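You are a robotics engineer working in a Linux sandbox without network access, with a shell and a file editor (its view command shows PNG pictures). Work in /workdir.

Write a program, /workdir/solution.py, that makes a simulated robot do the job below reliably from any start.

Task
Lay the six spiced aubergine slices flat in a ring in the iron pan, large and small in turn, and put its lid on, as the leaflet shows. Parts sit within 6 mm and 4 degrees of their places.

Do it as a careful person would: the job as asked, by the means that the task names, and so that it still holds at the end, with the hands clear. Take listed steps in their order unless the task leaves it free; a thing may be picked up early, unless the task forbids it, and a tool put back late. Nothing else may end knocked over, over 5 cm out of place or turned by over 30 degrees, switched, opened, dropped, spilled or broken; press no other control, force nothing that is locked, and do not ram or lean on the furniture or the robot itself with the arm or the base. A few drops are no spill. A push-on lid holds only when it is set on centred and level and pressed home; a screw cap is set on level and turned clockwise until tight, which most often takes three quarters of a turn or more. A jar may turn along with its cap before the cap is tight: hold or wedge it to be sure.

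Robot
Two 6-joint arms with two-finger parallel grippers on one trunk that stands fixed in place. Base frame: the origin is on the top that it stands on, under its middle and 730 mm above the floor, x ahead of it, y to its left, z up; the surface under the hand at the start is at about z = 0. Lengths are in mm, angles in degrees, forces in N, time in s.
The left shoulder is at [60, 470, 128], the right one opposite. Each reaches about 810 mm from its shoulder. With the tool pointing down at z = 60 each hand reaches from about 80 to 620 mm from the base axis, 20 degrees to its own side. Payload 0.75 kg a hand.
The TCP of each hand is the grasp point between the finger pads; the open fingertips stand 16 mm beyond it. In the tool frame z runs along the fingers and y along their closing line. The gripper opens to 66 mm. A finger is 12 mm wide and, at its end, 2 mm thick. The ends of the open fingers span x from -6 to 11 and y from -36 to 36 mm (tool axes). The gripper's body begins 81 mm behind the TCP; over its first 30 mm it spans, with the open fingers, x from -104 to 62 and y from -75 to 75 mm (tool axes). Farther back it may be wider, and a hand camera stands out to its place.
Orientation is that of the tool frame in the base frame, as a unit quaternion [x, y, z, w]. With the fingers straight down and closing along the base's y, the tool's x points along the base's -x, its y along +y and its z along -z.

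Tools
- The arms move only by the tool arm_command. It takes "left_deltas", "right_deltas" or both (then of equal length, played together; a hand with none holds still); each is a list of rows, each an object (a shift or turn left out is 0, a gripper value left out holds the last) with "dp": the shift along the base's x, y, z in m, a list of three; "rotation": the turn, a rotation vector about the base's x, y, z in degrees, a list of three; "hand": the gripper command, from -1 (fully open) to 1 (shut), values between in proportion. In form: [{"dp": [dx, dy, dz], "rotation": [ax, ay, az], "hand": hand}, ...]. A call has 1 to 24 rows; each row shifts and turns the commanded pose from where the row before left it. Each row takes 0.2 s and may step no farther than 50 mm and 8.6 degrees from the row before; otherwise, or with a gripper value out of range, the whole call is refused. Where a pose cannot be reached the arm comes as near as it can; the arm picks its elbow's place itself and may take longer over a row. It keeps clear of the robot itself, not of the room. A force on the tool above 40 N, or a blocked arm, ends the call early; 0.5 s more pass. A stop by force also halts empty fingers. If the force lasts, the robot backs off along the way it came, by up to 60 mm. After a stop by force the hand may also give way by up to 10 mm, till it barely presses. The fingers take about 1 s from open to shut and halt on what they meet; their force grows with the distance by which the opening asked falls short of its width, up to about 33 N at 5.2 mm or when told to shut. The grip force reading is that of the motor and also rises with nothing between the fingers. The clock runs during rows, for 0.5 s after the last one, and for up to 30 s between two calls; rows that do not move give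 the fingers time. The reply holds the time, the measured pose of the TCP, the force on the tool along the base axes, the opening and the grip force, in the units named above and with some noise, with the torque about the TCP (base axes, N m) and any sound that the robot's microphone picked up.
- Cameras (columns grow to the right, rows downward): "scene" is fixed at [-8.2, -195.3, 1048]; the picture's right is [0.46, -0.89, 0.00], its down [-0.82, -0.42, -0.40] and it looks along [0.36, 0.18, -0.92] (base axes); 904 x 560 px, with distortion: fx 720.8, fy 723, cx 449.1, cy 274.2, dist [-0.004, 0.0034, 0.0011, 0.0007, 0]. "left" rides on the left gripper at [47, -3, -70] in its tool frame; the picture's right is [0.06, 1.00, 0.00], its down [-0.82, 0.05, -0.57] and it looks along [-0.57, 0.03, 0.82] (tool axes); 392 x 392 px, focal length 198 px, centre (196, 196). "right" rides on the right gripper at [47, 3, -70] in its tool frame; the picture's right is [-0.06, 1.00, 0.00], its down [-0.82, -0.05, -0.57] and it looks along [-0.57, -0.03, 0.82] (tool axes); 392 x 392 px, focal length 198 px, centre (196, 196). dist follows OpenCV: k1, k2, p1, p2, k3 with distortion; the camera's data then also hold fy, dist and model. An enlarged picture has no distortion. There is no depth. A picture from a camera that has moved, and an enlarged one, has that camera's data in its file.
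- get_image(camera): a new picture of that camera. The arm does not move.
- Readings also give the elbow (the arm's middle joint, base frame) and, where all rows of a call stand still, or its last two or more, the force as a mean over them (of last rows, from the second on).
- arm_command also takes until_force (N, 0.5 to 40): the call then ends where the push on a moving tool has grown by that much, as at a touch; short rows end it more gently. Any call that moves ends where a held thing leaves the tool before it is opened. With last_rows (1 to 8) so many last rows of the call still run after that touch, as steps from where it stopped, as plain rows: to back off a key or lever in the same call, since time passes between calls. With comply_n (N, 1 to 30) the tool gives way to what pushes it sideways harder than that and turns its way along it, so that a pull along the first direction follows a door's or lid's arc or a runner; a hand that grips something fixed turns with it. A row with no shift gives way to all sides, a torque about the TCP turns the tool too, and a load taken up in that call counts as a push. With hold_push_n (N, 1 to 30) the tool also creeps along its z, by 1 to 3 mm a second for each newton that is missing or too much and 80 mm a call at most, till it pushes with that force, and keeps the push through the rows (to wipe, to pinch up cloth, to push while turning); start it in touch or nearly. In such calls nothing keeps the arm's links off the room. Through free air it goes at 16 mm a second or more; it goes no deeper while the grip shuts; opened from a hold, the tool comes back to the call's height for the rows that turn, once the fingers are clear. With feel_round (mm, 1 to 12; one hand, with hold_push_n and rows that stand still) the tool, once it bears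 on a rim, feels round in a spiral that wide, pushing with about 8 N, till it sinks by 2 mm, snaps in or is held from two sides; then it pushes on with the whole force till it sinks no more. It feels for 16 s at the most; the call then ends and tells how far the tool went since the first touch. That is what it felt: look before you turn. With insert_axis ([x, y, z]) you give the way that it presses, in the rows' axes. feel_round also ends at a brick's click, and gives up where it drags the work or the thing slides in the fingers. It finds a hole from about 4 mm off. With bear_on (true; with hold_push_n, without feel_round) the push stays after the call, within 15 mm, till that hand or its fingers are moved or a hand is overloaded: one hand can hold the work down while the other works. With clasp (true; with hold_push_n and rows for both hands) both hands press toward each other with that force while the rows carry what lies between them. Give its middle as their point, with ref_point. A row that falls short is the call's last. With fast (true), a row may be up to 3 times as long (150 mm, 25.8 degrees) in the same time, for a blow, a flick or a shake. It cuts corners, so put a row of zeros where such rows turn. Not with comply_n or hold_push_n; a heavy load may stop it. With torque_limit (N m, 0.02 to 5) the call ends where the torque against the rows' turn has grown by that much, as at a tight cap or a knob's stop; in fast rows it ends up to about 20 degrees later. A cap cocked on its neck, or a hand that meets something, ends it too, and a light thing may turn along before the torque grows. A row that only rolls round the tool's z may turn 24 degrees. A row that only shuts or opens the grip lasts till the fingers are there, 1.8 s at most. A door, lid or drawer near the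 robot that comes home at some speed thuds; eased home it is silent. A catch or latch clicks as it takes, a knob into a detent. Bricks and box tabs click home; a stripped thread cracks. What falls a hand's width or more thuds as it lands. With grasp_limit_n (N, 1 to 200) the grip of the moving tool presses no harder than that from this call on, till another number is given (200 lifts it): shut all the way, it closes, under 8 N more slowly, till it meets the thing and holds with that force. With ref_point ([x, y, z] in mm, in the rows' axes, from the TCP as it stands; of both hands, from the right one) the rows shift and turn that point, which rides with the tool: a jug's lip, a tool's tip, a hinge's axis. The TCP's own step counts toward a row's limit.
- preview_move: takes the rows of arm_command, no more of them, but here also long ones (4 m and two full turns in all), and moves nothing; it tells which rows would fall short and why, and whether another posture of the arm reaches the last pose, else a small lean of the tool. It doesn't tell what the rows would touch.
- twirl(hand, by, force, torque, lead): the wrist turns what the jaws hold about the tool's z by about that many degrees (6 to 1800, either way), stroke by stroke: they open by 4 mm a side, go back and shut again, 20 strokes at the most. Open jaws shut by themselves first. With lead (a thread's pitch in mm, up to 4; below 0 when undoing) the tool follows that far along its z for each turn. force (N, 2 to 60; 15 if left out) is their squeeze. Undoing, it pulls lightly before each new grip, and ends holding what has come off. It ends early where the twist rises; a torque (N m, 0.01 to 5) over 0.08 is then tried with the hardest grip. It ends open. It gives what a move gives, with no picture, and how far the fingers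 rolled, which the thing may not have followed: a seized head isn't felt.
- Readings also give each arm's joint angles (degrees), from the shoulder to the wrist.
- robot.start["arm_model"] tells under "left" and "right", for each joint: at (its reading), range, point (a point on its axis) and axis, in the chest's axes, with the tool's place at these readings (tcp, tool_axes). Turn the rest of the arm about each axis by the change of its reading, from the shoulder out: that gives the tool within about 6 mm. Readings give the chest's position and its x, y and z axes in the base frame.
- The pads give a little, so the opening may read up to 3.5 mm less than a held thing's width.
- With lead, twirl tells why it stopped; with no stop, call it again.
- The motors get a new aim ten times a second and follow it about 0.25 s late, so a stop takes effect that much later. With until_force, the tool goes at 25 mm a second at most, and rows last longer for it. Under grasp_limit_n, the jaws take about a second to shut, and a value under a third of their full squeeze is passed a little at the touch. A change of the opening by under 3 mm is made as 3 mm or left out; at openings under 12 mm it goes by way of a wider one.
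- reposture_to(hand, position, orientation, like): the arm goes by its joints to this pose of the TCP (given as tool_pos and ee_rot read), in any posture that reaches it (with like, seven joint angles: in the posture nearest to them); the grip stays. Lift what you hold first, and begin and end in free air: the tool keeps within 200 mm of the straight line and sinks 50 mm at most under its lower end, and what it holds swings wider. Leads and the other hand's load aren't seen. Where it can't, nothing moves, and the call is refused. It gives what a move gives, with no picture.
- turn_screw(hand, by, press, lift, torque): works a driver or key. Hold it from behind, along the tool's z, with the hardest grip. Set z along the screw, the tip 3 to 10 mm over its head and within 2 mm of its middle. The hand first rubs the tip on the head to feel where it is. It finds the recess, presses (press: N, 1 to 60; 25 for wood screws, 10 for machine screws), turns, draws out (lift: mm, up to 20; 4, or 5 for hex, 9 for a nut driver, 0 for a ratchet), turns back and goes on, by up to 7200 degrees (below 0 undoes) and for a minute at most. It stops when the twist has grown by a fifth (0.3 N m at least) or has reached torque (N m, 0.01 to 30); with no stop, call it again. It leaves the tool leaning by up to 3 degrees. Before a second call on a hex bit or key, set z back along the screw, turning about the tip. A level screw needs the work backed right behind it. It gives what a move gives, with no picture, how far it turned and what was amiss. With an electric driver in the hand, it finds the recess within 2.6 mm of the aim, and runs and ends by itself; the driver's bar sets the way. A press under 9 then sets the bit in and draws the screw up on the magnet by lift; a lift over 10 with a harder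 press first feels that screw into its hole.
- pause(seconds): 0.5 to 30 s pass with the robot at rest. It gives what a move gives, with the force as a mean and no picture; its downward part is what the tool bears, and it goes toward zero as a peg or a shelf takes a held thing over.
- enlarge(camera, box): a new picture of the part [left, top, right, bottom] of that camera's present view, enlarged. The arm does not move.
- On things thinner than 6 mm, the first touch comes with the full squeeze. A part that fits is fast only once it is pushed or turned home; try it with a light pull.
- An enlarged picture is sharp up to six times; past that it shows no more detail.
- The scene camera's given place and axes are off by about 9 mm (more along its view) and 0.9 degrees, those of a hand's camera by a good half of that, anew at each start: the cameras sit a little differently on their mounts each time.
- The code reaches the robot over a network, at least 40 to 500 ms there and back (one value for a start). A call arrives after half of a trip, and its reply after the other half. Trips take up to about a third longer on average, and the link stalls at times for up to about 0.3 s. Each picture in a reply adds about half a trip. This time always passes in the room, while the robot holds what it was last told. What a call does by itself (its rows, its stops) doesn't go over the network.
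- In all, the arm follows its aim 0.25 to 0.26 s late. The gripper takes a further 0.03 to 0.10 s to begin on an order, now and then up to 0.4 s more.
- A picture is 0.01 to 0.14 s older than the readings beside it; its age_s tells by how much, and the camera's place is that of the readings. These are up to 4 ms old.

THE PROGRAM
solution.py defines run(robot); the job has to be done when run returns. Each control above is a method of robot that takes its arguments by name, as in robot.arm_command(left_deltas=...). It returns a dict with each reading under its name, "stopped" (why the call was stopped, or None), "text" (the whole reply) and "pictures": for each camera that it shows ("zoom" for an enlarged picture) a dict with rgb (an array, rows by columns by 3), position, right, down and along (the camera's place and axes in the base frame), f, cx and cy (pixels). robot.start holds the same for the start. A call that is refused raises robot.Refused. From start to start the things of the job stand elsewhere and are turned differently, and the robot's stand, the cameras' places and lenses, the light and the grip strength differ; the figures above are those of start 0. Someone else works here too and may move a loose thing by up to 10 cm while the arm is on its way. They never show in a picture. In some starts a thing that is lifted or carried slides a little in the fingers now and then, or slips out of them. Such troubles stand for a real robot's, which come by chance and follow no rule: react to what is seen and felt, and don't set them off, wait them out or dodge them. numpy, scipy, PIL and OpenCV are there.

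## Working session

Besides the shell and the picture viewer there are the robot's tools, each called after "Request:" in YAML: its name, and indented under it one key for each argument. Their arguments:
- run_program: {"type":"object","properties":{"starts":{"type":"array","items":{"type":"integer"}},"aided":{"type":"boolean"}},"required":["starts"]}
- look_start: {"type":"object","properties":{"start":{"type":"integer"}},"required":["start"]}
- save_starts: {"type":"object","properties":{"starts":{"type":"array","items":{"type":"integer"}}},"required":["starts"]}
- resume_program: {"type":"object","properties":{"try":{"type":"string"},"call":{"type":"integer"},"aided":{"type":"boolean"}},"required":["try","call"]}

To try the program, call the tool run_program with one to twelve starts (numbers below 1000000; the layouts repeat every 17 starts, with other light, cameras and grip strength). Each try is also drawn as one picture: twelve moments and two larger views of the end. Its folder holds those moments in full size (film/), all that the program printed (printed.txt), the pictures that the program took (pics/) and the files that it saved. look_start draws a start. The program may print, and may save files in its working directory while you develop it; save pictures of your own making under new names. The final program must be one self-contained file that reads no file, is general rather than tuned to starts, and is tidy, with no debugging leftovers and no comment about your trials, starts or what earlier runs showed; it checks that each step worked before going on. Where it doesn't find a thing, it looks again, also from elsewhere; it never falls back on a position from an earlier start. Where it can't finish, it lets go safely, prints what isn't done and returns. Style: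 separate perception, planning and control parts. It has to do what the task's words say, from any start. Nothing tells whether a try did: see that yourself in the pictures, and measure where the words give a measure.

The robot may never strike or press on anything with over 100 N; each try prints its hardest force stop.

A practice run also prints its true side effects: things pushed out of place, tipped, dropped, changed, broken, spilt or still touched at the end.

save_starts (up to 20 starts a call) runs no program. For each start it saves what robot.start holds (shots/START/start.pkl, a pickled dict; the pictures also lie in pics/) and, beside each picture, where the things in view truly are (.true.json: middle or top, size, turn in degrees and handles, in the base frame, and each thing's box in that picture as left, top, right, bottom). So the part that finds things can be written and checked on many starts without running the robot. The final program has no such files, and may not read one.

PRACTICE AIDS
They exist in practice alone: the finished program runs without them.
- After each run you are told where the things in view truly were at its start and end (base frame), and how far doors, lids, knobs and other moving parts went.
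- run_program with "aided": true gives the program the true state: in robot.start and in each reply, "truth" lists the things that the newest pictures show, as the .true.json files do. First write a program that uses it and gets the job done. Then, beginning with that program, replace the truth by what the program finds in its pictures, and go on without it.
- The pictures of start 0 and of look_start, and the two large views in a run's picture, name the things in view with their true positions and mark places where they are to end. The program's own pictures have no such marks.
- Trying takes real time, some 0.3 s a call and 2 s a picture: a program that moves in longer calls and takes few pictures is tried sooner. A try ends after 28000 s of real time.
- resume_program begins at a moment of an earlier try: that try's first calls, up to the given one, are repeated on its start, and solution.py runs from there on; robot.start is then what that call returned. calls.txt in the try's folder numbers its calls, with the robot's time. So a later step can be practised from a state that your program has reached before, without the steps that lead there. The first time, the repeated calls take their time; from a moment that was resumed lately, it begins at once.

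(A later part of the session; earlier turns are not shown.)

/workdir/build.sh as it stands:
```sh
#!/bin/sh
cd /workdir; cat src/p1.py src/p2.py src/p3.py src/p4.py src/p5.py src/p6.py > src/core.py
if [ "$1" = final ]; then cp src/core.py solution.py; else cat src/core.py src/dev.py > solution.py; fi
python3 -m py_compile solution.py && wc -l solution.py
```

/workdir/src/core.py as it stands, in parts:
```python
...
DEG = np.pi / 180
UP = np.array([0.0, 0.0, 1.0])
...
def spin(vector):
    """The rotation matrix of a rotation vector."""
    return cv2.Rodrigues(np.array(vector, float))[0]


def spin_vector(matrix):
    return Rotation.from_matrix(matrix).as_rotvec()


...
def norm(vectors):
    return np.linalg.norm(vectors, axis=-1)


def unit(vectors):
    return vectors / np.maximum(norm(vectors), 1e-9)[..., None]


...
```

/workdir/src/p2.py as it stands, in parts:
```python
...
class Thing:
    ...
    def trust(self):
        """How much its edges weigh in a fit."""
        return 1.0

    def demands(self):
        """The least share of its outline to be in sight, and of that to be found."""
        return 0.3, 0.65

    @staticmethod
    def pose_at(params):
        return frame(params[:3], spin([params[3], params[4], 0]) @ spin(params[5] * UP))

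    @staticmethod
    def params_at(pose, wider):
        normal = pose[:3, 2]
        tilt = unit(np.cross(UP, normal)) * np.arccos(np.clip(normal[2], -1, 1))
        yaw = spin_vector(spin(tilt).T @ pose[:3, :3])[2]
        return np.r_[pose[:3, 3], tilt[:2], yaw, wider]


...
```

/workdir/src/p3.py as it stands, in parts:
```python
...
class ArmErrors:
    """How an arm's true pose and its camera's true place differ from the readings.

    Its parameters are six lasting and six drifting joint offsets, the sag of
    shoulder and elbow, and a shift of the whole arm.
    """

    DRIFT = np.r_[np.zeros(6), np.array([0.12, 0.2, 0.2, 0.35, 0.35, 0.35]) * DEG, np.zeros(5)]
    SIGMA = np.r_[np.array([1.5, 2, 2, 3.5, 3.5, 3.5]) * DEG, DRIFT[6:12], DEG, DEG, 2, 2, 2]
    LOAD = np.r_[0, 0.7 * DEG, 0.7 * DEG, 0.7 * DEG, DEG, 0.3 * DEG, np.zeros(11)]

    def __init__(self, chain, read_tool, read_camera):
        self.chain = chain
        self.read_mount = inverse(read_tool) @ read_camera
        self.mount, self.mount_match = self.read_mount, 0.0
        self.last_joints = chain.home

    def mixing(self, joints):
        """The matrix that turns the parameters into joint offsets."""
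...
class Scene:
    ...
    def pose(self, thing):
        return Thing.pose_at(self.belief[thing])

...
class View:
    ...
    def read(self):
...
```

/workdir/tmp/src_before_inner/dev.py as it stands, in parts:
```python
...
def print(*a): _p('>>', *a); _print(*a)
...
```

Request:
run_program:
  starts: [1000,1001,1002,1003,1004,1005,1006,1007,1008,1009,1010,1011]

```text
start 1000: the program ran to its end; ended at 306 s after 177 calls; force stops 0; side effects: none; picture: runs/028_start1000/film.png
truly, at the start (base frame, mm): iron pan middle [356.0, 0.0, 37.0], turned -90.0 degrees; large spiced slice middle [263.0, 297.0, 25.0], turned -90.0 degrees; small spiced slice middle [263.0, 213.0, 25.0], turned -20.0 degrees; large spiced slice middle [351.0, 213.0, 25.0], turned 50.0 degrees; small spiced slice middle [439.0, 297.0, 25.0], turned 120.0 degrees; large spiced slice middle [439.0, 213.0, 25.0], turned -170.0 degrees; small spiced slice middle [351.0, 297.0, 25.0], turned -100.0 degrees; domed pan lid middle [325.0, -369.0, 43.0], turned 65.0 degrees; red towel middle [271.0, 478.0, 25.0], its own corners [[364.0, 406.0, 1.0], [257.0, 498.0, 1.0], [221.0, 412.0, 1.0], [352.0, 522.0, 1.0]], 21% lying open; slice tray middle [351.0, 255.0, 18.0], turned -90.0 degrees
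truly, at the end (base frame, mm): iron pan middle [356.0, 0.0, 37.0], turned -90.0 degrees; large spiced slice middle [411.0, 32.0, 25.0], turned -43.0 degrees; small spiced slice middle [302.0, -32.0, 25.0], turned -24.0 degrees; large spiced slice middle [357.0, -64.0, 25.0], turned 35.0 degrees; small spiced slice middle [357.0, 64.0, 25.0], turned 131.0 degrees; large spiced slice middle [301.0, 33.0, 25.0], turned 148.0 degrees; small spiced slice middle [413.0, -33.0, 25.0], turned -170.0 degrees; domed pan lid middle [356.0, 1.0, 87.0], turned 106.0 degrees; red towel middle [271.0, 478.0, 25.0], its own corners [[364.0, 406.0, 1.0], [257.0, 498.0, 1.0], [221.0, 412.0, 1.0], [352.0, 522.0, 1.0]], 21% lying open; slice tray middle [351.0, 255.0, 18.0], turned -90.0 degrees; white styling board middle [351.0, -20.0, 6.0], turned -90.0 degrees
Done.

start 1001: the program ran to its end; ended at 375 s after 205 calls; force stops 0; side effects: none; picture: runs/028_start1001/film.png
truly, at the start (base frame, mm): iron pan middle [356.0, 0.0, 37.0], turned -90.0 degrees; large spiced slice middle [263.0, 297.0, 25.0], turned -90.0 degrees; small spiced slice middle [263.0, 213.0, 25.0], turned -20.0 degrees; large spiced slice middle [351.0, 213.0, 25.0], turned 50.0 degrees; small spiced slice middle [439.0, 297.0, 25.0], turned 120.0 degrees; large spiced slice middle [439.0, 213.0, 25.0], turned -170.0 degrees; small spiced slice middle [351.0, 297.0, 25.0], turned -100.0 degrees; domed pan lid middle [327.0, -319.0, 43.0], turned -153.0 degrees; white styling board middle [351.0, -20.0, 6.0], turned -90.0 degrees; slice tray middle [351.0, 255.0, 18.0], turned -90.0 degrees; red towel middle [271.0, 478.0, 25.0], its own corners [[364.0, 406.0, 1.0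], [257.0, 498.0, 1.0], [221.0, 412.0, 1.0], [352.0, 522.0, 1.0]], 21% lying open; pan leaflet middle [648.0, -7.0, 133.0], turned -89.0 degrees
truly, at the end (base frame, mm): iron pan middle [356.0, 0.0, 37.0], turned -90.0 degrees; large spiced slice middle [300.0, 34.0, 25.0], turned -111.0 degrees; small spiced slice middle [301.0, -32.0, 25.0], turned -23.0 degrees; large spiced slice middle [411.0, 33.0, 25.0], turned 79.0 degrees; small spiced slice middle [413.0, -29.0, 25.0], turned 45.0 degrees; large spiced slice middle [354.0, -63.0, 25.0], turned 164.0 degrees; small spiced slice middle [356.0, 63.0, 25.0], turned -74.0 degrees; domed pan lid middle [356.0, 1.0, 87.0], turned -134.0 degrees; red towel middle [271.0, 478.0, 25.0], its own corners [[364.0, 406.0, 1.0], [257.0, 498.0, 1.0], [221.0, 412.0, 1.0], [352.0, 522.0, 1.0]], 21% lying open; slice tray middle [351.0, 255.0, 18.0], turned -90.0 degrees; white styling board middle [351.0, -20.0, 6.0], turned -90.0 degrees
Trouble: it is no longer there
Done.

start 1002: the program ran to its end; ended at 372 s after 185 calls; force stops 0; side effects: none; picture: runs/028_start1002/film.png
truly, at the start (base frame, mm): iron pan middle [356.0, 0.0, 37.0], turned -90.0 degrees; large spiced slice middle [263.0, 297.0, 25.0], turned -90.0 degrees; small spiced slice middle [263.0, 213.0, 25.0], turned -20.0 degrees; large spiced slice middle [351.0, 213.0, 25.0], turned 50.0 degrees; small spiced slice middle [439.0, 297.0, 25.0], turned 120.0 degrees; large spiced slice middle [439.0, 213.0, 25.0], turned -170.0 degrees; small spiced slice middle [351.0, 297.0, 25.0], turned -100.0 degrees; domed pan lid middle [324.0, -349.0, 43.0], turned -38.0 degrees; slice tray middle [351.0, 255.0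, 18.0], turned -90.0 degrees; red towel middle [271.0, 478.0, 25.0], its own corners [[364.0, 406.0, 1.0], [257.0, 498.0, 1.0], [221.0, 412.0, 1.0], [352.0, 522.0, 1.0]], 21% lying open; white styling board middle [351.0, -20.0, 6.0], turned -90.0 degrees
truly, at the end (base frame, mm): iron pan middle [356.0, 0.0, 37.0], turned -90.0 degrees; large spiced slice middle [410.0, 30.0, 25.0], turned -56.0 degrees; small spiced slice middle [411.0, -34.0, 25.0], turned -57.0 degrees; large spiced slice middle [354.0, -66.0, 25.0], turned 31.0 degrees; small spiced slice middle [355.0, 65.0, 25.0], turned -174.0 degrees; large spiced slice middle [301.0, 32.0, 25.0], turned 138.0 degrees; small spiced slice middle [300.0, -31.0, 25.0], turned -129.0 degrees; domed pan lid middle [357.0, -1.0, 87.0], turned -8.0 degrees; red towel middle [271.0, 478.0, 25.0], its own corners [[364.0, 406.0, 1.0], [257.0, 498.0, 1.0], [221.0, 412.0, 1.0], [352.0, 522.0, 1.0]], 21% lying open; slice tray middle [351.0, 255.0, 18.0], turned -90.0 degrees; white styling board middle [351.0, -20.0, 6.0], turned -90.0 degrees
Done.

start 1003: the program ran to its end; ended at 339 s after 182 calls; force stops 0; side effects: none; picture: runs/028_start1003/film.png
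truly, at the start (base frame, mm): iron pan middle [343.0, 22.0, 37.0], turned -88.0 degrees; large spiced slice middle [242.0, 316.0, 25.0], turned -88.0 degrees; small spiced slice middle [244.0, 233.0, 25.0], turned -18.0 degrees; large spiced slice middle [332.0, 235.0, 25.0], turned 52.0 degrees; small spiced slice middle [418.0, 322.0, 25.0], turned 122.0 degrees; large spiced slice middle [420.0, 237.0, 25.0], turned -168.0 degrees; small spiced slice middle [330.0, 319.0, 25.0], turned -98.0 degrees; domed pan lid middle [349.0, -279.0, 43.0], turned -162.0 degrees; slice tray middle [331.0, 277.0, 18.0], turned -88.0 degrees; red towel middle [271.0, 478.0, 25.0], its own corners [[364.0, 406.0, 1.0], [257.0, 498.0, 1.0], [221.0, 412.0, 1.0], [352.0, 522.0, 1.0]], 21% lying open
truly, at the end (base frame, mm): iron pan middle [343.0, 22.0, 37.0], turned -88.0 degrees; large spiced slice middle [400.0, 56.0, 25.0], turned -41.0 degrees; small spiced slice middle [400.0, -7.0, 25.0], turned -71.0 degrees; large spiced slice middle [345.0, -41.0, 25.0], turned 29.0 degrees; small spiced slice middle [341.0, 86.0, 25.0], turned 120.0 degrees; large spiced slice middle [287.0, 53.0, 25.0], turned 148.0 degrees; small spiced slice middle [290.0, -13.0, 25.0], turned -131.0 degrees; domed pan lid middle [343.0, 20.0, 87.0], turned -136.0 degrees; red towel middle [271.0, 478.0, 25.0], its own corners [[364.0, 406.0, 1.0], [257.0, 498.0, 1.0], [221.0, 412.0, 1.0], [352.0, 522.0, 1.0]], 21% lying open; slice tray middle [331.0, 277.0, 18.0], turned -88.0 degrees
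Done.

start 1004: the program ran to its end; ended at 336 s after 192 calls; force stops 0; side effects: none; picture: runs/028_start1004/film.png
truly, at the start (base frame, mm): iron pan middle [347.0, 11.0, 37.0], turned -89.0 degrees; large spiced slice middle [250.0, 306.0, 25.0], turned -89.0 degrees; small spiced slice middle [251.0, 222.0, 25.0], turned -19.0 degrees; large spiced slice middle [339.0, 224.0, 25.0], turned 51.0 degrees; small spiced slice middle [425.0, 309.0, 25.0], turned 121.0 degrees; large spiced slice middle [427.0, 225.0, 25.0], turned -169.0 degrees; small spiced slice middle [338.0, 307.0, 25.0], turned -99.0 degrees; domed pan lid middle [255.0, -269.0, 43.0], turned -7.0 degrees; white styling board middle [343.0, -9.0, 6.0], turned -89.0 degrees; red towel middle [271.0, 478.0, 25.0], its own corners [[364.0, 406.0, 1.0], [257.0, 498.0, 1.0], [221.0, 412.0, 1.0], [352.0, 522.0, 1.0]], 21% lying open; slice tray middle [338.0, 265.0, 18.0], turned -89.0 degrees; pan leaflet middle [650.0, -44.0, 133.0], turned -89.0 degrees
truly, at the end (base frame, mm): iron pan middle [347.0, 11.0, 37.0], turned -89.0 degrees; large spiced slice middle [400.0, 43.0, 25.0], turned -40.0 degrees; small spiced slice middle [292.0, -22.0, 25.0], turned -22.0 degrees; large spiced slice middle [348.0, -54.0, 25.0], turned 31.0 degrees; small spiced slice middle [345.0, 74.0, 25.0], turned 120.0 degrees; large spiced slice middle [291.0, 43.0, 25.0], turned -166.0 degrees; small spiced slice middle [404.0, -21.0, 25.0], turned -169.0 degrees; domed pan lid middle [347.0, 9.0, 87.0], turned 12.0 degrees; red towel middle [271.0, 478.0, 25.0], its own corners [[364.0, 406.0, 1.0], [257.0, 498.0, 1.0], [221.0, 412.0, 1.0], [352.0, 522.0, 1.0]], 21%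 lying open; slice tray middle [339.0, 266.0, 18.0], turned -89.0 degrees; white styling board middle [343.0, -9.0, 6.0], turned -89.0 degrees
Trouble: it is no longer there
Done.

start 1005: the program ran to its end; ended at 305 s after 182 calls; force stops 0; side effects: none; picture: runs/028_start1005/film.png
truly, at the start (base frame, mm): iron pan middle [349.0, 14.0, 37.0], turned -90.0 degrees; large spiced slice middle [256.0, 311.0, 25.0], turned -90.0 degrees; small spiced slice middle [257.0, 227.0, 25.0], turned -20.0 degrees; large spiced slice middle [345.0, 228.0, 25.0], turned 50.0 degrees; small spiced slice middle [432.0, 311.0, 25.0], turned 120.0 degrees; large spiced slice middle [432.0, 227.0, 25.0], turned -170.0 degrees; small spiced slice middle [344.0, 311.0, 25.0], turned -100.0 degrees; domed pan lid middle [349.0, -352.0, 43.0], turned 66.0 degrees; red towel middle [271.0, 478.0, 25.0], its own corners [[364.0, 406.0, 1.0], [257.0, 498.0, 1.0], [221.0, 412.0, 1.0], [352.0, 522.0, 1.0]], 21% lying open; slice tray middle [344.0, 269.0, 18.0], turned -90.0 degrees
truly, at the end (base frame, mm): iron pan middle [349.0, 14.0, 37.0], turned -90.0 degrees; large spiced slice middle [404.0, 46.0, 25.0], turned -42.0 degrees; small spiced slice middle [350.0, 78.0, 25.0], turned 26.0 degrees; large spiced slice middle [349.0, -50.0, 25.0], turned 29.0 degrees; small spiced slice middle [405.0, -16.0, 25.0], turned 55.0 degrees; large spiced slice middle [293.0, 46.0, 25.0], turned -153.0 degrees; small spiced slice middle [294.0, -19.0, 25.0], turned -131.0 degrees; domed pan lid middle [349.0, 14.0, 87.0], turned 107.0 degrees; red towel middle [271.0, 478.0, 25.0], its own corners [[364.0, 406.0, 1.0], [257.0, 498.0, 1.0], [221.0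, 412.0, 1.0], [352.0, 522.0, 1.0]], 21% lying open; slice tray middle [344.0, 269.0, 18.0], turned -90.0 degrees; white styling board middle [344.0, -6.0, 6.0], turned -90.0 degrees
Done.

start 1006: the program ran to its end; ended at 307 s after 175 calls; force stops 0; side effects: none; picture: runs/028_start1006/film.png
truly, at the start (base frame, mm): iron pan middle [334.0, 21.0, 37.0], turned -93.0 degrees; large spiced slice middle [254.0, 322.0, 25.0], turned -93.0 degrees; small spiced slice middle [251.0, 238.0, 25.0], turned -23.0 degrees; large spiced slice middle [339.0, 234.0, 25.0], turned 47.0 degrees; small spiced slice middle [430.0, 314.0, 25.0], turned 117.0 degrees; large spiced slice middle [426.0, 230.0, 25.0], turned -173.0 degrees; small spiced slice middle [342.0, 318.0, 25.0], turned -103.0 degrees; domed pan lid middle [286.0, -314.0, 43.0], turned 90.0 degrees; red towel middle [271.0, 478.0, 25.0], its own corners [[364.0, 406.0, 1.0], [257.0, 498.0, 1.0], [221.0, 412.0, 1.0], [352.0, 522.0, 1.0]], 21% lying open; slice tray middle [340.0, 276.0, 18.0], turned -93.0 degrees
truly, at the end (base frame, mm): iron pan middle [334.0, 21.0, 37.0], turned -93.0 degrees; large spiced slice middle [280.0, 57.0, 25.0], turned -117.0 degrees; small spiced slice middle [387.0, -12.0, 25.0], turned -72.0 degrees; large spiced slice middle [331.0, -42.0, 25.0], turned 25.0 degrees; small spiced slice middle [335.0, 85.0, 25.0], turned 116.0 degrees; large spiced slice middle [389.0, 52.0, 25.0], turned -155.0 degrees; small spiced slice middle [278.0, -8.0, 25.0], turned -136.0 degrees; domed pan lid middle [333.0, 20.0, 87.0], turned 106.0 degrees; red towel middle [271.0, 478.0, 25.0], its own corners [[364.0, 406.0, 1.0], [257.0, 498.0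, 1.0], [221.0, 412.0, 1.0], [352.0, 522.0, 1.0]], 21% lying open; slice tray middle [340.0, 276.0, 18.0], turned -93.0 degrees
Done.

start 1007: the program ran to its end; ended at 343 s after 188 calls; force stops 0; side effects: none; picture: runs/028_start1007/film.png
truly, at the start (base frame, mm): iron pan middle [356.0, 0.0, 37.0], turned -90.0 degrees; large spiced slice middle [263.0, 297.0, 25.0], turned -90.0 degrees; small spiced slice middle [263.0, 213.0, 25.0], turned -20.0 degrees; large spiced slice middle [351.0, 213.0, 25.0], turned 50.0 degrees; small spiced slice middle [439.0, 297.0, 25.0], turned 120.0 degrees; large spiced slice middle [439.0, 213.0, 25.0], turned -170.0 degrees; small spiced slice middle [351.0, 297.0, 25.0], turned -100.0 degrees; domed pan lid middle [387.0, -355.0, 43.0], turned -91.0 degrees; white styling board middle [351.0, -20.0, 6.0], turned -90.0 degrees; red towel middle [271.0, 478.0, 25.0], its own corners [[364.0, 406.0, 1.0], [257.0, 498.0, 1.0], [221.0, 412.0, 1.0], [352.0, 522.0, 1.0]], 21% lying open; slice tray middle [351.0, 255.0, 18.0], turned -90.0 degrees; pan leaflet middle [646.0, -20.0, 133.0], turned -90.0 degrees
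truly, at the end (base frame, mm): iron pan middle [356.0, 0.0, 37.0], turned -90.0 degrees; large spiced slice middle [409.0, 32.0, 25.0], turned -51.0 degrees; small spiced slice middle [357.0, 63.0, 25.0], turned 18.0 degrees; large spiced slice middle [355.0, -64.0, 25.0], turned 24.0 degrees; small spiced slice middle [412.0, -31.0, 25.0], turned 44.0 degrees; large spiced slice middle [301.0, 32.0, 25.0], turned 137.0 degrees; small spiced slice middle [301.0, -32.0, 25.0], turned -134.0 degrees; domed pan lid middle [356.0, 0.0, 87.0], turned -53.0 degrees; red towel middle [271.0, 478.0, 25.0], its own corners [[364.0, 406.0, 1.0], [257.0, 498.0, 1.0], [221.0, 412.0, 1.0], [352.0, 522.0, 1.0]], 21% lying open; slice tray middle [351.0, 255.0, 18.0], turned -90.0 degrees; white styling board middle [351.0, -20.0, 6.0], turned -90.0 degrees
Done.

start 1008: the program ran to its end; ended at 427 s after 204 calls; force stops 0; side effects: none; picture: runs/028_start1008/film.png
truly, at the start (base frame, mm): iron pan middle [336.0, 13.0, 37.0], turned -89.0 degrees; large spiced slice middle [239.0, 308.0, 25.0], turned -89.0 degrees; small spiced slice middle [240.0, 224.0, 25.0], turned -19.0 degrees; large spiced slice middle [328.0, 226.0, 25.0], turned 51.0 degrees; small spiced slice middle [414.0, 311.0, 25.0], turned 121.0 degrees; large spiced slice middle [416.0, 227.0, 25.0], turned -169.0 degrees; small spiced slice middle [326.0, 310.0, 25.0], turned -99.0 degrees; domed pan lid middle [344.0, -324.0, 43.0], turned 84.0 degrees; white styling board middle [332.0, -7.0, 6.0], turned -89.0 degrees; red towel middle [271.0, 478.0, 25.0], its own corners [[364.0, 406.0, 1.0], [257.0, 498.0, 1.0], [221.0, 412.0, 1.0], [351.0, 523.0, 1.0]],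 21% lying open; slice tray middle [327.0, 268.0, 18.0], turned -89.0 degrees; pan leaflet middle [648.0, -32.0, 133.0], turned -91.0 degrees
truly, at the end (base frame, mm): iron pan middle [336.0, 13.0, 37.0], turned -89.0 degrees; large spiced slice middle [280.0, 44.0, 25.0], turned -104.0 degrees; small spiced slice middle [393.0, -19.0, 25.0], turned -61.0 degrees; large spiced slice middle [336.0, -50.0, 25.0], turned 32.0 degrees; small spiced slice middle [281.0, -19.0, 25.0], turned 90.0 degrees; large spiced slice middle [390.0, 46.0, 25.0], turned 127.0 degrees; small spiced slice middle [336.0, 76.0, 25.0], turned -87.0 degrees; domed pan lid middle [335.0, 12.0, 87.0], turned 118.0 degrees; red towel middle [271.0, 478.0, 25.0], its own corners [[364.0, 406.0, 1.0], [257.0, 498.0, 1.0], [221.0, 412.0, 1.0], [351.0, 523.0, 1.0]], 21% lying open; slice tray middle [327.0, 268.0, 18.0], turned -89.0 degrees; white styling board middle [332.0, -7.0, 6.0], turned -89.0 degrees
Done.

start 1009: the program ran to its end; ended at 371 s after 203 calls; force stops 0; side effects: none; picture: runs/028_start1009/film.png
truly, at the start (base frame, mm): iron pan middle [332.0, -7.0, 37.0], turned -90.0 degrees; large spiced slice middle [251.0, 271.0, 25.0], turned -89.0 degrees; small spiced slice middle [252.0, 187.0, 25.0], turned -19.0 degrees; large spiced slice middle [340.0, 188.0, 25.0], turned 51.0 degrees; small spiced slice middle [427.0, 273.0, 25.0], turned 121.0 degrees; large spiced slice middle [427.0, 189.0, 25.0], turned -169.0 degrees; small spiced slice middle [339.0, 272.0, 25.0], turned -99.0 degrees; domed pan lid middle [339.0, -333.0, 43.0], turned 166.0 degrees; slice tray middle [339.0, 230.0, 18.0], turned -89.0 degrees; red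 towel middle [271.0, 428.0, 25.0], its own corners [[364.0, 356.0, 1.0], [257.0, 448.0, 1.0], [221.0, 362.0, 1.0], [352.0, 472.0, 1.0]], 21% lying open; white styling board middle [342.0, -45.0, 6.0], turned -89.0 degrees
truly, at the end (base frame, mm): iron pan middle [332.0, -7.0, 37.0], turned -90.0 degrees; large spiced slice middle [387.0, 27.0, 25.0], turned -161.0 degrees; small spiced slice middle [388.0, -39.0, 25.0], turned -52.0 degrees; large spiced slice middle [332.0, -71.0, 25.0], turned 33.0 degrees; small spiced slice middle [331.0, 57.0, 25.0], turned 112.0 degrees; large spiced slice middle [276.0, 27.0, 25.0], turned -171.0 degrees; small spiced slice middle [276.0, -40.0, 25.0], turned -121.0 degrees; domed pan lid middle [334.0, -6.0, 87.0], turned -160.0 degrees; red towel middle [271.0, 428.0, 25.0], its own corners [[364.0, 356.0, 1.0], [257.0, 448.0, 1.0], [221.0, 362.0, 1.0], [352.0, 472.0, 1.0]], 21% lying open; slice tray middle [340.0, 230.0, 18.0], turned -90.0 degrees; white styling board middle [342.0, -45.0, 6.0], turned -89.0 degrees; pan leaflet middle [646.0, -70.0, 133.0], turned -90.0 degrees
Trouble: stopped in row 8 (right hand): the held thing left the tool; the commanded pose is now the measured one
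Done.

start 1010: the program ran to its end; ended at 334 s after 202 calls; force stops 0; side effects: none; picture: runs/028_start1010/film.png
truly, at the start (base frame, mm): iron pan middle [343.0, 70.0, 37.0], turned -91.0 degrees; large spiced slice middle [257.0, 368.0, 25.0], turned -91.0 degrees; small spiced slice middle [255.0, 284.0, 25.0], turned -21.0 degrees; large spiced slice middle [343.0, 283.0, 25.0], turned 49.0 degrees; small spiced slice middle [433.0, 365.0, 25.0], turned 119.0 degrees; large spiced slice middle [431.0, 281.0, 25.0], turned -171.0 degrees; small spiced slice middle [345.0, 366.0, 25.0], turned -101.0 degrees; domed pan lid middle [274.0, -248.0, 43.0], turned -55.0 degrees; slice tray middle [344.0, 325.0, 18.0], turned -91.0 degrees; red towel middle [271.0, 528.0, 25.0], its own corners [[364.0, 456.0, 1.0], [257.0, 548.0, 1.0], [221.0, 462.0, 1.0], [352.0, 572.0, 1.0]], 21% lying open; white styling board middle [338.0, 50.0, 6.0], turned -91.0 degrees
truly, at the end (base frame, mm): iron pan middle [343.0, 70.0, 37.0], turned -91.0 degrees; large spiced slice middle [398.0, 102.0, 25.0], turned -59.0 degrees; small spiced slice middle [288.0, 39.0, 25.0], turned -36.0 degrees; large spiced slice middle [343.0, 7.0, 25.0], turned 12.0 degrees; small spiced slice middle [342.0, 135.0, 25.0], turned 130.0 degrees; large spiced slice middle [290.0, 104.0, 25.0], turned 148.0 degrees; small spiced slice middle [397.0, 37.0, 25.0], turned 164.0 degrees; domed pan lid middle [343.0, 69.0, 87.0], turned -48.0 degrees; slice tray middle [344.0, 325.0, 18.0], turned -91.0 degrees; red towel middle [271.0, 528.0, 25.0], its own corners [[364.0, 456.0, 1.0], [257.0, 548.0, 1.0], [221.0, 462.0, 1.0], [352.0, 572.0, 1.0]], 21%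 lying open; white styling board middle [338.0, 50.0, 6.0], turned -91.0 degrees
Done.

start 1011: the program ran to its end; ended at 293 s after 173 calls; force stops 0; side effects: none; picture: runs/028_start1011/film.png
truly, at the start (base frame, mm): iron pan middle [337.0, 17.0, 37.0], turned -89.0 degrees; large spiced slice middle [237.0, 311.0, 25.0], turned -89.0 degrees; small spiced slice middle [239.0, 227.0, 25.0], turned -19.0 degrees; large spiced slice middle [327.0, 230.0, 25.0], turned 51.0 degrees; small spiced slice middle [412.0, 316.0, 25.0], turned 121.0 degrees; large spiced slice middle [414.0, 232.0, 25.0], turned -169.0 degrees; small spiced slice middle [325.0, 313.0, 25.0], turned -99.0 degrees; domed pan lid middle [361.0, -282.0, 43.0], turned -107.0 degrees; slice tray middle [326.0, 272.0, 18.0], turned -89.0 degrees; red towel middle [271.0, 478.0, 25.0], its own corners [[364.0, 406.0, 1.0], [257.0, 498.0, 1.0], [221.0, 412.0, 1.0], [352.0, 522.0, 1.0]], 21% lying open
truly, at the end (base frame, mm): iron pan middle [337.0, 17.0, 37.0], turned -89.0 degrees; large spiced slice middle [280.0, 48.0, 25.0], turned -103.0 degrees; small spiced slice middle [393.0, -14.0, 25.0], turned -54.0 degrees; large spiced slice middle [391.0, 50.0, 25.0], turned 107.0 degrees; small spiced slice middle [335.0, 81.0, 25.0], turned 131.0 degrees; large spiced slice middle [338.0, -48.0, 25.0], turned 164.0 degrees; small spiced slice middle [282.0, -17.0, 25.0], turned -123.0 degrees; domed pan lid middle [337.0, 15.0, 87.0], turned -78.0 degrees; red towel middle [271.0, 478.0, 25.0], its own corners [[364.0, 406.0, 1.0], [257.0, 498.0, 1.0], [221.0, 412.0, 1.0], [352.0, 522.0, 1.0]], 21% lying open; slice tray middle [326.0, 272.0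, 18.0], turned -89.0 degrees
Done.
```

```bash
cd /workdir; ls runs/028_start1009 runs/028_start1009/film; cat > tmp/meas.py <<'P'
import numpy as np
def meas(name,pan,yaw,large,small,lid):
    out=[]
    for pts,off in ((large,0),(small,60)):
        for k in range(3):
            a=np.radians(yaw+off+120*k); p=np.array(pan)+64*np.array([np.cos(a),np.sin(a)])
            out.append(min(np.linalg.norm(np.array(q)-p) for q in pts))
    print(name,np.round(out,1),'worst %.1f'%max(out),'lid %.1f'%np.linalg.norm(np.subtract(lid,pan)))
def row(name,pan,yaw,s,lid): meas(name,pan,yaw,s[0::2],s[1::2],lid)
P
cd tmp; python3 - <<'P'
from meas import *
row(1000,(356,0),-90,[(411,32),(302,-32),(357,-64),(357,64),(301,33),(413,-33)],(356,1))
row(1001,(356,0),-90,[(300,34),(301,-32),(411,33),(413,-29),(354,-63),(356,63)],(356,1))
row(1002,(356,0),-90,[(410,30),(411,-34),(354,-66),(355,65),(301,32),(300,-31)],(357,-1))
row(1003,(343,22),-88,[(400,56),(400,-7),(345,-41),(341,86),(287,53),(290,-13)],(343,20))
row(1004,(347,11),-89,[(400,43),(292,-22),(348,-54),(345,74),(291,43),(404,-21)],(347,9))
row(1005,(349,14),-90,[(404,46),(350,78),(349,-50),(405,-16),(293,46),(294,-19)],(349,14))
row(1006,(334,21),-93,[(280,57),(387,-12),(331,-42),(335,85),(389,52),(278,-8)],(333,20))
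row(1007,(356,0),-90,[(409,32),(357,63),(355,-64),(412,-31),(301,32),(301,-32)],(356,0))
row(1008,(336,13),-89,[(280,44),(393,-19),(336,-50),(281,-19),(390,46),(336,76)],(335,12))
row(1009,(332,-7),-90,[(387,27),(388,-39),(332,-71),(331,57),(276,27),(276,-40)],(334,-6))
row(1010,(343,70),-91,[(398,102),(288,39),(343,7),(342,135),(290,104),(397,37)],(343,69))
row(1011,(337,17),-89,[(280,48),(393,-14),(391,50),(335,81),(338,-48),(282,-17)],(337,15))
P
```

```text
runs/028_start1009:
calls.txt
film
film.png
pics
printed.txt
solution.py

runs/028_start1009/film:
00_0s.png
01_26s.png
02_49s.png
03_69s.png
04_92s.png
05_109s.png
06_142s.png
07_171s.png
08_215s.png
09_256s.png
10_320s.png
11_371s.png
1000 [1.  0.4 1.1 1.9 1.  1.4] worst 1.9 lid 1.0
1001 [2.2 1.1 2.1 3.4 1.  0.4] worst 3.4 lid 1.0
1002 [2.8 2.5 0.4 2.  1.4 1.2] worst 2.8 lid 1.4
1003 [1.  2.7 1.1 1.2 0.2 1.7] worst 2.7 lid 2.0
1004 [1.  2.1 1.  1.4 1.3 0.1] worst 2.1 lid 2.0
1005 [0.  0.4 0.6 2.1 1.  1.1] worst 2.1 lid 0.0
1006 [1.  2.8 1.2 2.  2.4 1. ] worst 2.8 lid 1.4
1007 [1.  2.4 0.4 1.2 1.4 0.4] worst 2.4 lid 0.0
1008 [1.5 0.9 0.  1.4 1.5 1. ] worst 1.5 lid 1.4
1009 [0.  2.  2.1 0.6 1.  1.2] worst 2.1 lid 2.2
1010 [1.5 1.4 2.1 0.9 2.3 1. ] worst 2.3 lid 1.0
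1011 [1.  0.9 1.  0.  0.9 1. ] worst 1.0 lid 2.0
```

View /workdir/runs/028_start1009/film.png

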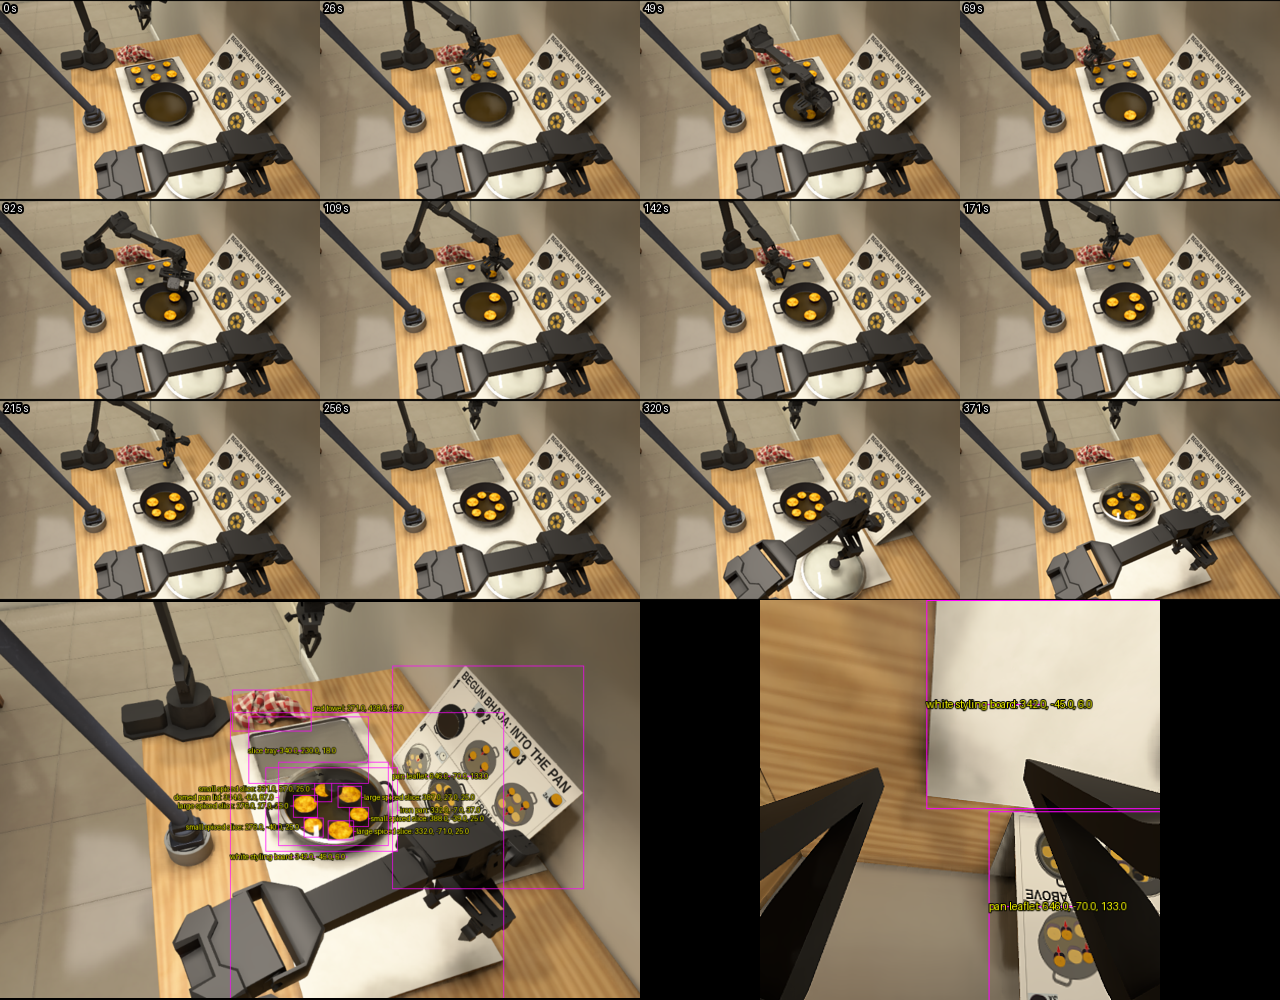

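```bash
cd /workdir/runs; head -c 600 028_start1001/calls.txt; echo; ls 028_start1001/pics | head -8; for r in 028_start1001 028_start1004; do echo $r; grep -n get_image $r/calls.txt | awk '{printf "%s ", $0; if (NR%4==0) print ""}' | cut -c1-220 | head -20; done
```

```text
1 2.5 s reposture_to
2 7.0 s arm_command
3 7.9 s reposture_to
4 10.8 s arm_command
5 10.9 s get_image
6 16.0 s arm_command
7 16.1 s get_image
8 19.9 s arm_command
9 20.0 s get_image
10 25.1 s arm_command
11 25.2 s get_image
12 29.2 s arm_command
13 29.4 s get_image
14 31.7 s arm_command
15 31.8 s get_image
16 34.5 s arm_command
17 34.7 s get_image
18 37.9 s arm_command
19 38.0 s get_image
20 44.0 s arm_command
21 45.3 s arm_command
22 45.4 s get_image
23 47.8 s arm_command
24 48.0 s get_image
25 49.9 s arm_command
26 51.8 s arm_command
27 54.5 s arm_command
28 58.5 s arm_command
29 58.7 s get_
000_left.json
000_left.png
000_right.json
000_right.png
000_scene.json
000_scene.png
006_left.json
006_left.png
028_start1001
5:5 10.9 s get_image 7:7 16.1 s get_image 9:9 20.0 s get_image 11:11 25.2 s get_image 
13:13 29.4 s get_image 15:15 31.8 s get_image 17:17 34.7 s get_image 19:19 38.0 s get_image 
22:22 45.4 s get_image 24:24 48.0 s get_image 29:29 58.7 s get_image 31:31 61.1 s get_image 
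38:38 70.8 s get_image 41:41 77.8 s get_image 43:43 80.5 s get_image 48:48 91.1 s get_image 
53:53 97.3 s get_image 62:62 109.7 s get_image 65:65 116.5 s get_image 69:69 121.8 s get_image 
74:74 132.4 s get_image 78:78 137.2 s get_image 84:84 145.9 s get_image 87:87 153.6 s get_image 
89:89 156.2 s get_image 94:94 168.9 s get_image 97:97 172.5 s get_image 106:106 185.1 s get_image 
109:109 192.5 s get_image 112:112 196.6 s get_image 117:117 208.1 s get_image 119:119 210.4 s get_image 
126:126 220.7 s get_image 129:129 228.3 s get_image 131:131 231.0 s get_image 136:136 241.8 s get_image 
138:138 244.2 s get_image 144:144 252.8 s get_image 147:147 259.4 s get_image 149:149 262.8 s get_image 
151:151 267.6 s get_image 154:154 274.1 s get_image 156:156 279.4 s get_image 158:158 283.1 s get_image 
160:160 288.6 s get_image 162:162 293.4 s get_image 164:164 296.9 s get_image 167:167 302.8 s get_image 
169:169 305.3 s get_image 172:172 312.1 s get_image 174:174 315.9 s get_image 176:176 321.1 s get_image 
178:178 326.2 s get_image 180:180 329.1 s get_image 183:183 334.9 s get_image 185:185 337.3 s get_image 
191:191 349.2 s get_image 193:193 351.0 s get_image 202:202 365.3 s get_image 204:204 369.9 s get_image 
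028_start1004
5:5 11.6 s get_image 7:7 15.2 s get_image 9:9 20.1 s get_image 11:11 24.1 s get_image 
14:14 29.9 s get_image 16:16 32.3 s get_image 21:21 42.6 s get_image 24:24 45.9 s get_image 
31:31 55.2 s get_image 34:34 63.0 s get_image 36:36 65.5 s get_image 41:41 76.3 s get_image 
46:46 81.9 s get_image 52:52 90.0 s get_image 55:55 97.4 s get_image 58:58 101.2 s get_image 
63:63 111.2 s get_image 65:65 113.5 s get_image 71:71 121.5 s get_image 74:74 128.5 s get_image 
77:77 132.2 s get_image 82:82 144.5 s get_image 87:87 150.2 s get_image 93:93 158.0 s get_image 
96:96 165.2 s get_image 98:98 167.8 s get_image 103:103 178.3 s get_image 105:105 180.4 s get_image 
111:111 188.6 s get_image 114:114 195.5 s get_image 116:116 198.0 s get_image 121:121 208.5 s get_image 
123:123 210.8 s get_image 129:129 219.7 s get_image 132:132 225.5 s get_image 134:134 228.6 s get_image 
136:136 233.4 s get_image 139:139 239.2 s get_image 141:141 244.6 s get_image 143:143 247.9 s get_image 
145:145 253.3 s get_image 147:147 257.9 s get_image 149:149 260.6 s get_image 152:152 266.3 s get_image 
154:154 268.6 s get_image 157:157 274.1 s get_image 159:159 277.8 s get_image 161:161 283.1 s get_image 
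163:163 287.8 s get_image 165:165 290.6 s get_image 168:168 296.1 s get_image 170:170 298.2 s get_image 
176:176 309.6 s get_image 181:181 314.7 s get_image 189:189 326.1 s get_image 191:191 330.5 s get_image 
```

```bash
cd /workdir; ./build.sh
```

```text
1863 solution.py
```

Request:
run_program:
  starts: [1001,1004]
  aided: true

```text
start 1001: the program ran to its end; ended at 354 s after 196 calls; force stops 0; side effects: none; picture: runs/029_start1001/film.png
truly, at the start (base frame, mm): iron pan middle [356.0, 0.0, 37.0], turned -90.0 degrees; large spiced slice middle [263.0, 297.0, 25.0], turned -90.0 degrees; small spiced slice middle [263.0, 213.0, 25.0], turned -20.0 degrees; large spiced slice middle [351.0, 213.0, 25.0], turned 50.0 degrees; small spiced slice middle [439.0, 297.0, 25.0], turned 120.0 degrees; large spiced slice middle [439.0, 213.0, 25.0], turned -170.0 degrees; small spiced slice middle [351.0, 297.0, 25.0], turned -100.0 degrees; domed pan lid middle [327.0, -319.0, 43.0], turned -153.0 degrees; white styling board middle [351.0, -20.0, 6.0], turned -90.0 degrees; slice tray middle [351.0, 255.0, 18.0], turned -90.0 degrees; red towel middle [271.0, 478.0, 25.0], its own corners [[364.0, 406.0, 1.0], [257.0, 498.0, 1.0], [221.0, 412.0, 1.0], [352.0, 522.0, 1.0]], 21% lying open; pan leaflet middle [648.0, -7.0, 133.0], turned -89.0 degrees
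truly, at the end (base frame, mm): iron pan middle [356.0, 0.0, 37.0], turned -90.0 degrees; large spiced slice middle [411.0, 32.0, 25.0], turned -42.0 degrees; small spiced slice middle [356.0, 64.0, 25.0], turned 8.0 degrees; large spiced slice middle [357.0, -64.0, 25.0], turned 30.0 degrees; small spiced slice middle [413.0, -30.0, 25.0], turned 61.0 degrees; large spiced slice middle [300.0, 32.0, 25.0], turned -153.0 degrees; small spiced slice middle [300.0, -34.0, 25.0], turned -124.0 degrees; domed pan lid middle [355.0, -2.0, 87.0], turned -125.0 degrees; red towel middle [271.0, 478.0, 25.0], its own corners [[364.0, 406.0, 1.0], [257.0, 498.0, 1.0], [221.0, 412.0, 1.0], [352.0, 522.0, 1.0]], 21% lying open; slice tray middle [351.0, 255.0, 18.0], turned -90.0 degrees; white styling board middle [351.0, -20.0, 6.0], turned -90.0 degrees
Done.
TRUE [1.  0.4 0.6 2.5 0.  2.1] (array([-1., -2.,  0.]), 0)
takes 7 warn 0   EST [1.3, 0.4, 0.7, 2.3, 0.8, 1.9] pan [354.8   0.3 -89.8] lid [-1.3 -1.9 -0. ] [-0. -0.]

start 1004: the program ran to its end; ended at 310 s after 177 calls; force stops 0; side effects: none; picture: runs/029_start1004/film.png
truly, at the start (base frame, mm): iron pan middle [347.0, 11.0, 37.0], turned -89.0 degrees; large spiced slice middle [250.0, 306.0, 25.0], turned -89.0 degrees; small spiced slice middle [251.0, 222.0, 25.0], turned -19.0 degrees; large spiced slice middle [339.0, 224.0, 25.0], turned 51.0 degrees; small spiced slice middle [425.0, 309.0, 25.0], turned 121.0 degrees; large spiced slice middle [427.0, 225.0, 25.0], turned -169.0 degrees; small spiced slice middle [338.0, 307.0, 25.0], turned -99.0 degrees; domed pan lid middle [255.0, -269.0, 43.0], turned -7.0 degrees; white styling board middle [343.0, -9.0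, 6.0], turned -89.0 degrees; red towel middle [271.0, 478.0, 25.0], its own corners [[364.0, 406.0, 1.0], [257.0, 498.0, 1.0], [221.0, 412.0, 1.0], [352.0, 522.0, 1.0]], 21% lying open; slice tray middle [338.0, 265.0, 18.0], turned -89.0 degrees; pan leaflet middle [650.0, -44.0, 133.0], turned -89.0 degrees
truly, at the end (base frame, mm): iron pan middle [347.0, 11.0, 37.0], turned -89.0 degrees; large spiced slice middle [401.0, 45.0, 25.0], turned -165.0 degrees; small spiced slice middle [292.0, -21.0, 25.0], turned -22.0 degrees; large spiced slice middle [349.0, -54.0, 25.0], turned 31.0 degrees; small spiced slice middle [345.0, 76.0, 25.0], turned 120.0 degrees; large spiced slice middle [291.0, 42.0, 25.0], turned 142.0 degrees; small spiced slice middle [404.0, -20.0, 25.0], turned -164.0 degrees; domed pan lid middle [347.0, 8.0, 87.0], turned 6.0 degrees; red towel middle [271.0, 478.0, 25.0], its own corners [[364.0, 406.0, 1.0], [257.0, 498.0, 1.0], [221.0, 412.0, 1.0], [352.0, 522.0, 1.0]], 21% lying open; slice tray middle [338.0, 265.0, 18.0], turned -89.0 degrees; white styling board middle [343.0, -9.0, 6.0], turned -89.0 degrees
Done.
TRUE [1.3 1.3 0.  1.  1.3 1. ] (array([ 0., -3.,  0.]), 0)
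takes 7 warn 0   EST [0.9, 2.1, 0.5, 1.0, 2.4, 1.2] pan [348.2  14.3 -88.5] lid [-0.8 -2.  -0.1] [-0. -0.]
```

```bash
cd /workdir/runs; python3 - <<'P'
import cv2,numpy as np,os
ims=[]
for r,ks in (('028_start1001',(168,170,184,186)),('028_start1004',(153,155,169,171))):
    row=[]
    for k in ks:
        im=cv2.imread(f'{r}/pics/{k:03d}_right.png'); cv2.putText(im,f'{r[4:]} {k}',(4,14),0,0.5,(0,0,255),1); row.append(im)
    ims.append(np.hstack(row))
cv2.imwrite('/workdir/tmp/s.png',np.vstack(ims)); print('ok')
P
grep -h -A6 "TAKE Lid" 02[2-9]*/dev.txt | grep pic | grep -o "Lid:[0-9.]*/[0-9.]*" | awk -F'[:/]' '$2<0.56{print $3}' | sort | uniq -c | tr '\n' ' '
```

```text
      1 0.67       1 0.69       1 0.70       2 0.72       3 0.73       1 0.74       1 0.75       3 0.76       2 0.78       2 0.79       1 0.80       2 0.81       3 0.82       2 0.83       1 0.85       1 0.86       1 0.87       3 0.98       4 0.99      19 1.00 [ WARN:0@0.016] global loadsave.cpp:275 findDecoder imread_('028_start1001/pics/168_right.png'): can't open/read file: check file path/integrity
[ WARN:0@0.016] global loadsave.cpp:275 findDecoder imread_('028_start1001/pics/170_right.png'): can't open/read file: check file path/integrity
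[ WARN:0@0.016] global loadsave.cpp:275 findDecoder imread_('028_start1001/pics/184_right.png'): can't open/read file: check file path/integrity
Traceback (most recent call last):
  File "<stdin>", line 7, in <module>
ValueError: all the input arrays must have same number of dimensions, but the array at index 0 has 1 dimension(s) and the array at index 3 has 3 dimension(s)
```

```bash
cd /workdir/runs; for r in 028_start1001 028_start1004; do ls $r/pics | grep right.png | tr '\n' ' '; echo; done;  grep -h -A6 "TAKE Lid" 022*/dev.txt 029*/dev.txt 025*/dev.txt| grep pic | grep -o -E "Lid:[0-9.]*/[0-9.]*" | tr '\n' ' '
```

```text
000_right.png 186_right.png 188_right.png 190_right.png 193_right.png 195_right.png 197_right.png 200_right.png 203_right.png 206_right.png 208_right.png 210_right.png 213_right.png 215_right.png 218_right.png 220_right.png 227_right.png 229_right.png 239_right.png 241_right.png 
000_right.png 169_right.png 171_right.png 174_right.png 176_right.png 178_right.png 180_right.png 184_right.png 186_right.png 189_right.png 191_right.png 194_right.png 196_right.png 198_right.png 201_right.png 204_right.png 210_right.png 216_right.png 224_right.png 226_right.png 
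Lid:0.66/0.95 Lid:0.56/0.98 Lid:0.65/0.83 Lid:0.55/1.00 Lid:0.69/0.97 Lid:0.60/0.99 Lid:0.69/0.98 Lid:0.61/1.00 Lid:0.65/0.83 Lid:0.51/0.76 Lid:0.65/0.87 Lid:0.52/1.00 Lid:0.65/0.89 Lid:0.52/0.78 Lid:0.64/0.94 Lid:0.53/1.00 Lid:0.65/0.96 Lid:0.56/0.99 Lid:0.67/0.99 Lid:0.57/1.00 Lid:0.67/0.96 Lid:0.57/1.00 Lid:0.68/0.97 Lid:0.57/1.00 Lid:0.64/0.88 Lid:0.52/1.00 Lid:0.66/0.97 Lid:0.56/0.99 Lid:0.67/0.97 Lid:0.56/0.99 Lid:0.68/0.96 Lid:0.55/1.00 Lid:0.65/0.96 Lid:0.54/1.00 Lid:0.64/0.96 Lid:0.54/0.98 Lid:0.66/0.98 Lid:0.55/1.00 Lid:0.66/0.98 Lid:0.54/1.00 Lid:0.66/0.95 Lid:0.60/0.98 Lid:0.65/0.97 Lid:0.58/1.00 
```

```bash
cd /workdir/runs; python3 - <<'P'
import cv2,numpy as np,os
ims=[]
for r,ks in (('028_start1001',(200,203,218,220)),('028_start1004',(184,186,201,204))):
    row=[]
    for k in ks:
        im=cv2.imread(f'{r}/pics/{k:03d}_right.png'); cv2.putText(im,f'{r[4:]} {k}',(4,14),0,0.5,(0,0,255),1); row.append(im)
    ims.append(np.hstack(row))
cv2.imwrite('/workdir/tmp/s.png',np.vstack(ims)); print('ok')
P
```

```text
ok
```

View /workdir/tmp/s.png

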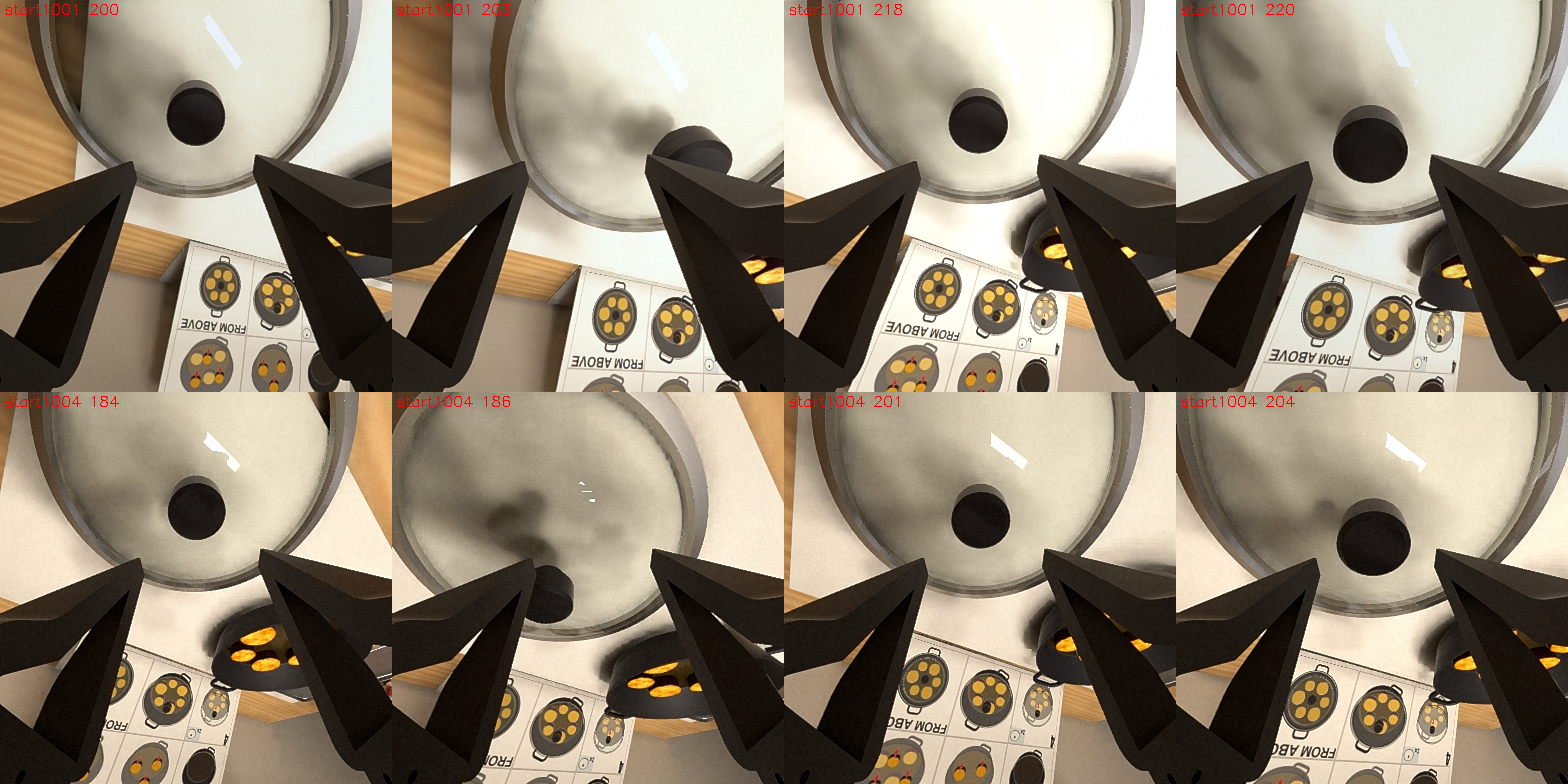

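```bash
cd /workdir; python3 - <<'P'
def sub(f,*pairs):
    s=open(f).read()
    for a,b in pairs:
        assert s.count(a)==1,(f,a)
        s=s.replace(a,b)
    open(f,'w').write(s)
sub('src/p2.py',("""
    @staticmethod
    def params_at(pose, wider):
        normal = pose[:3, 2]
        tilt = unit(np.cross(UP, normal)) * np.arccos(np.clip(normal[2], -1, 1))
        yaw = spin_vector(spin(tilt).T @ pose[:3, :3])[2]
        return np.r_[pose[:3, 3], tilt[:2], yaw, wider]
""",""))
sub('src/p3.py',("""    LOAD = np.r_[0, 0.7 * DEG, 0.7 * DEG, 0.7 * DEG, DEG, 0.3 * DEG, np.zeros(11)]
""",""))
P
./build.sh
```

```text
1855 solution.py
```

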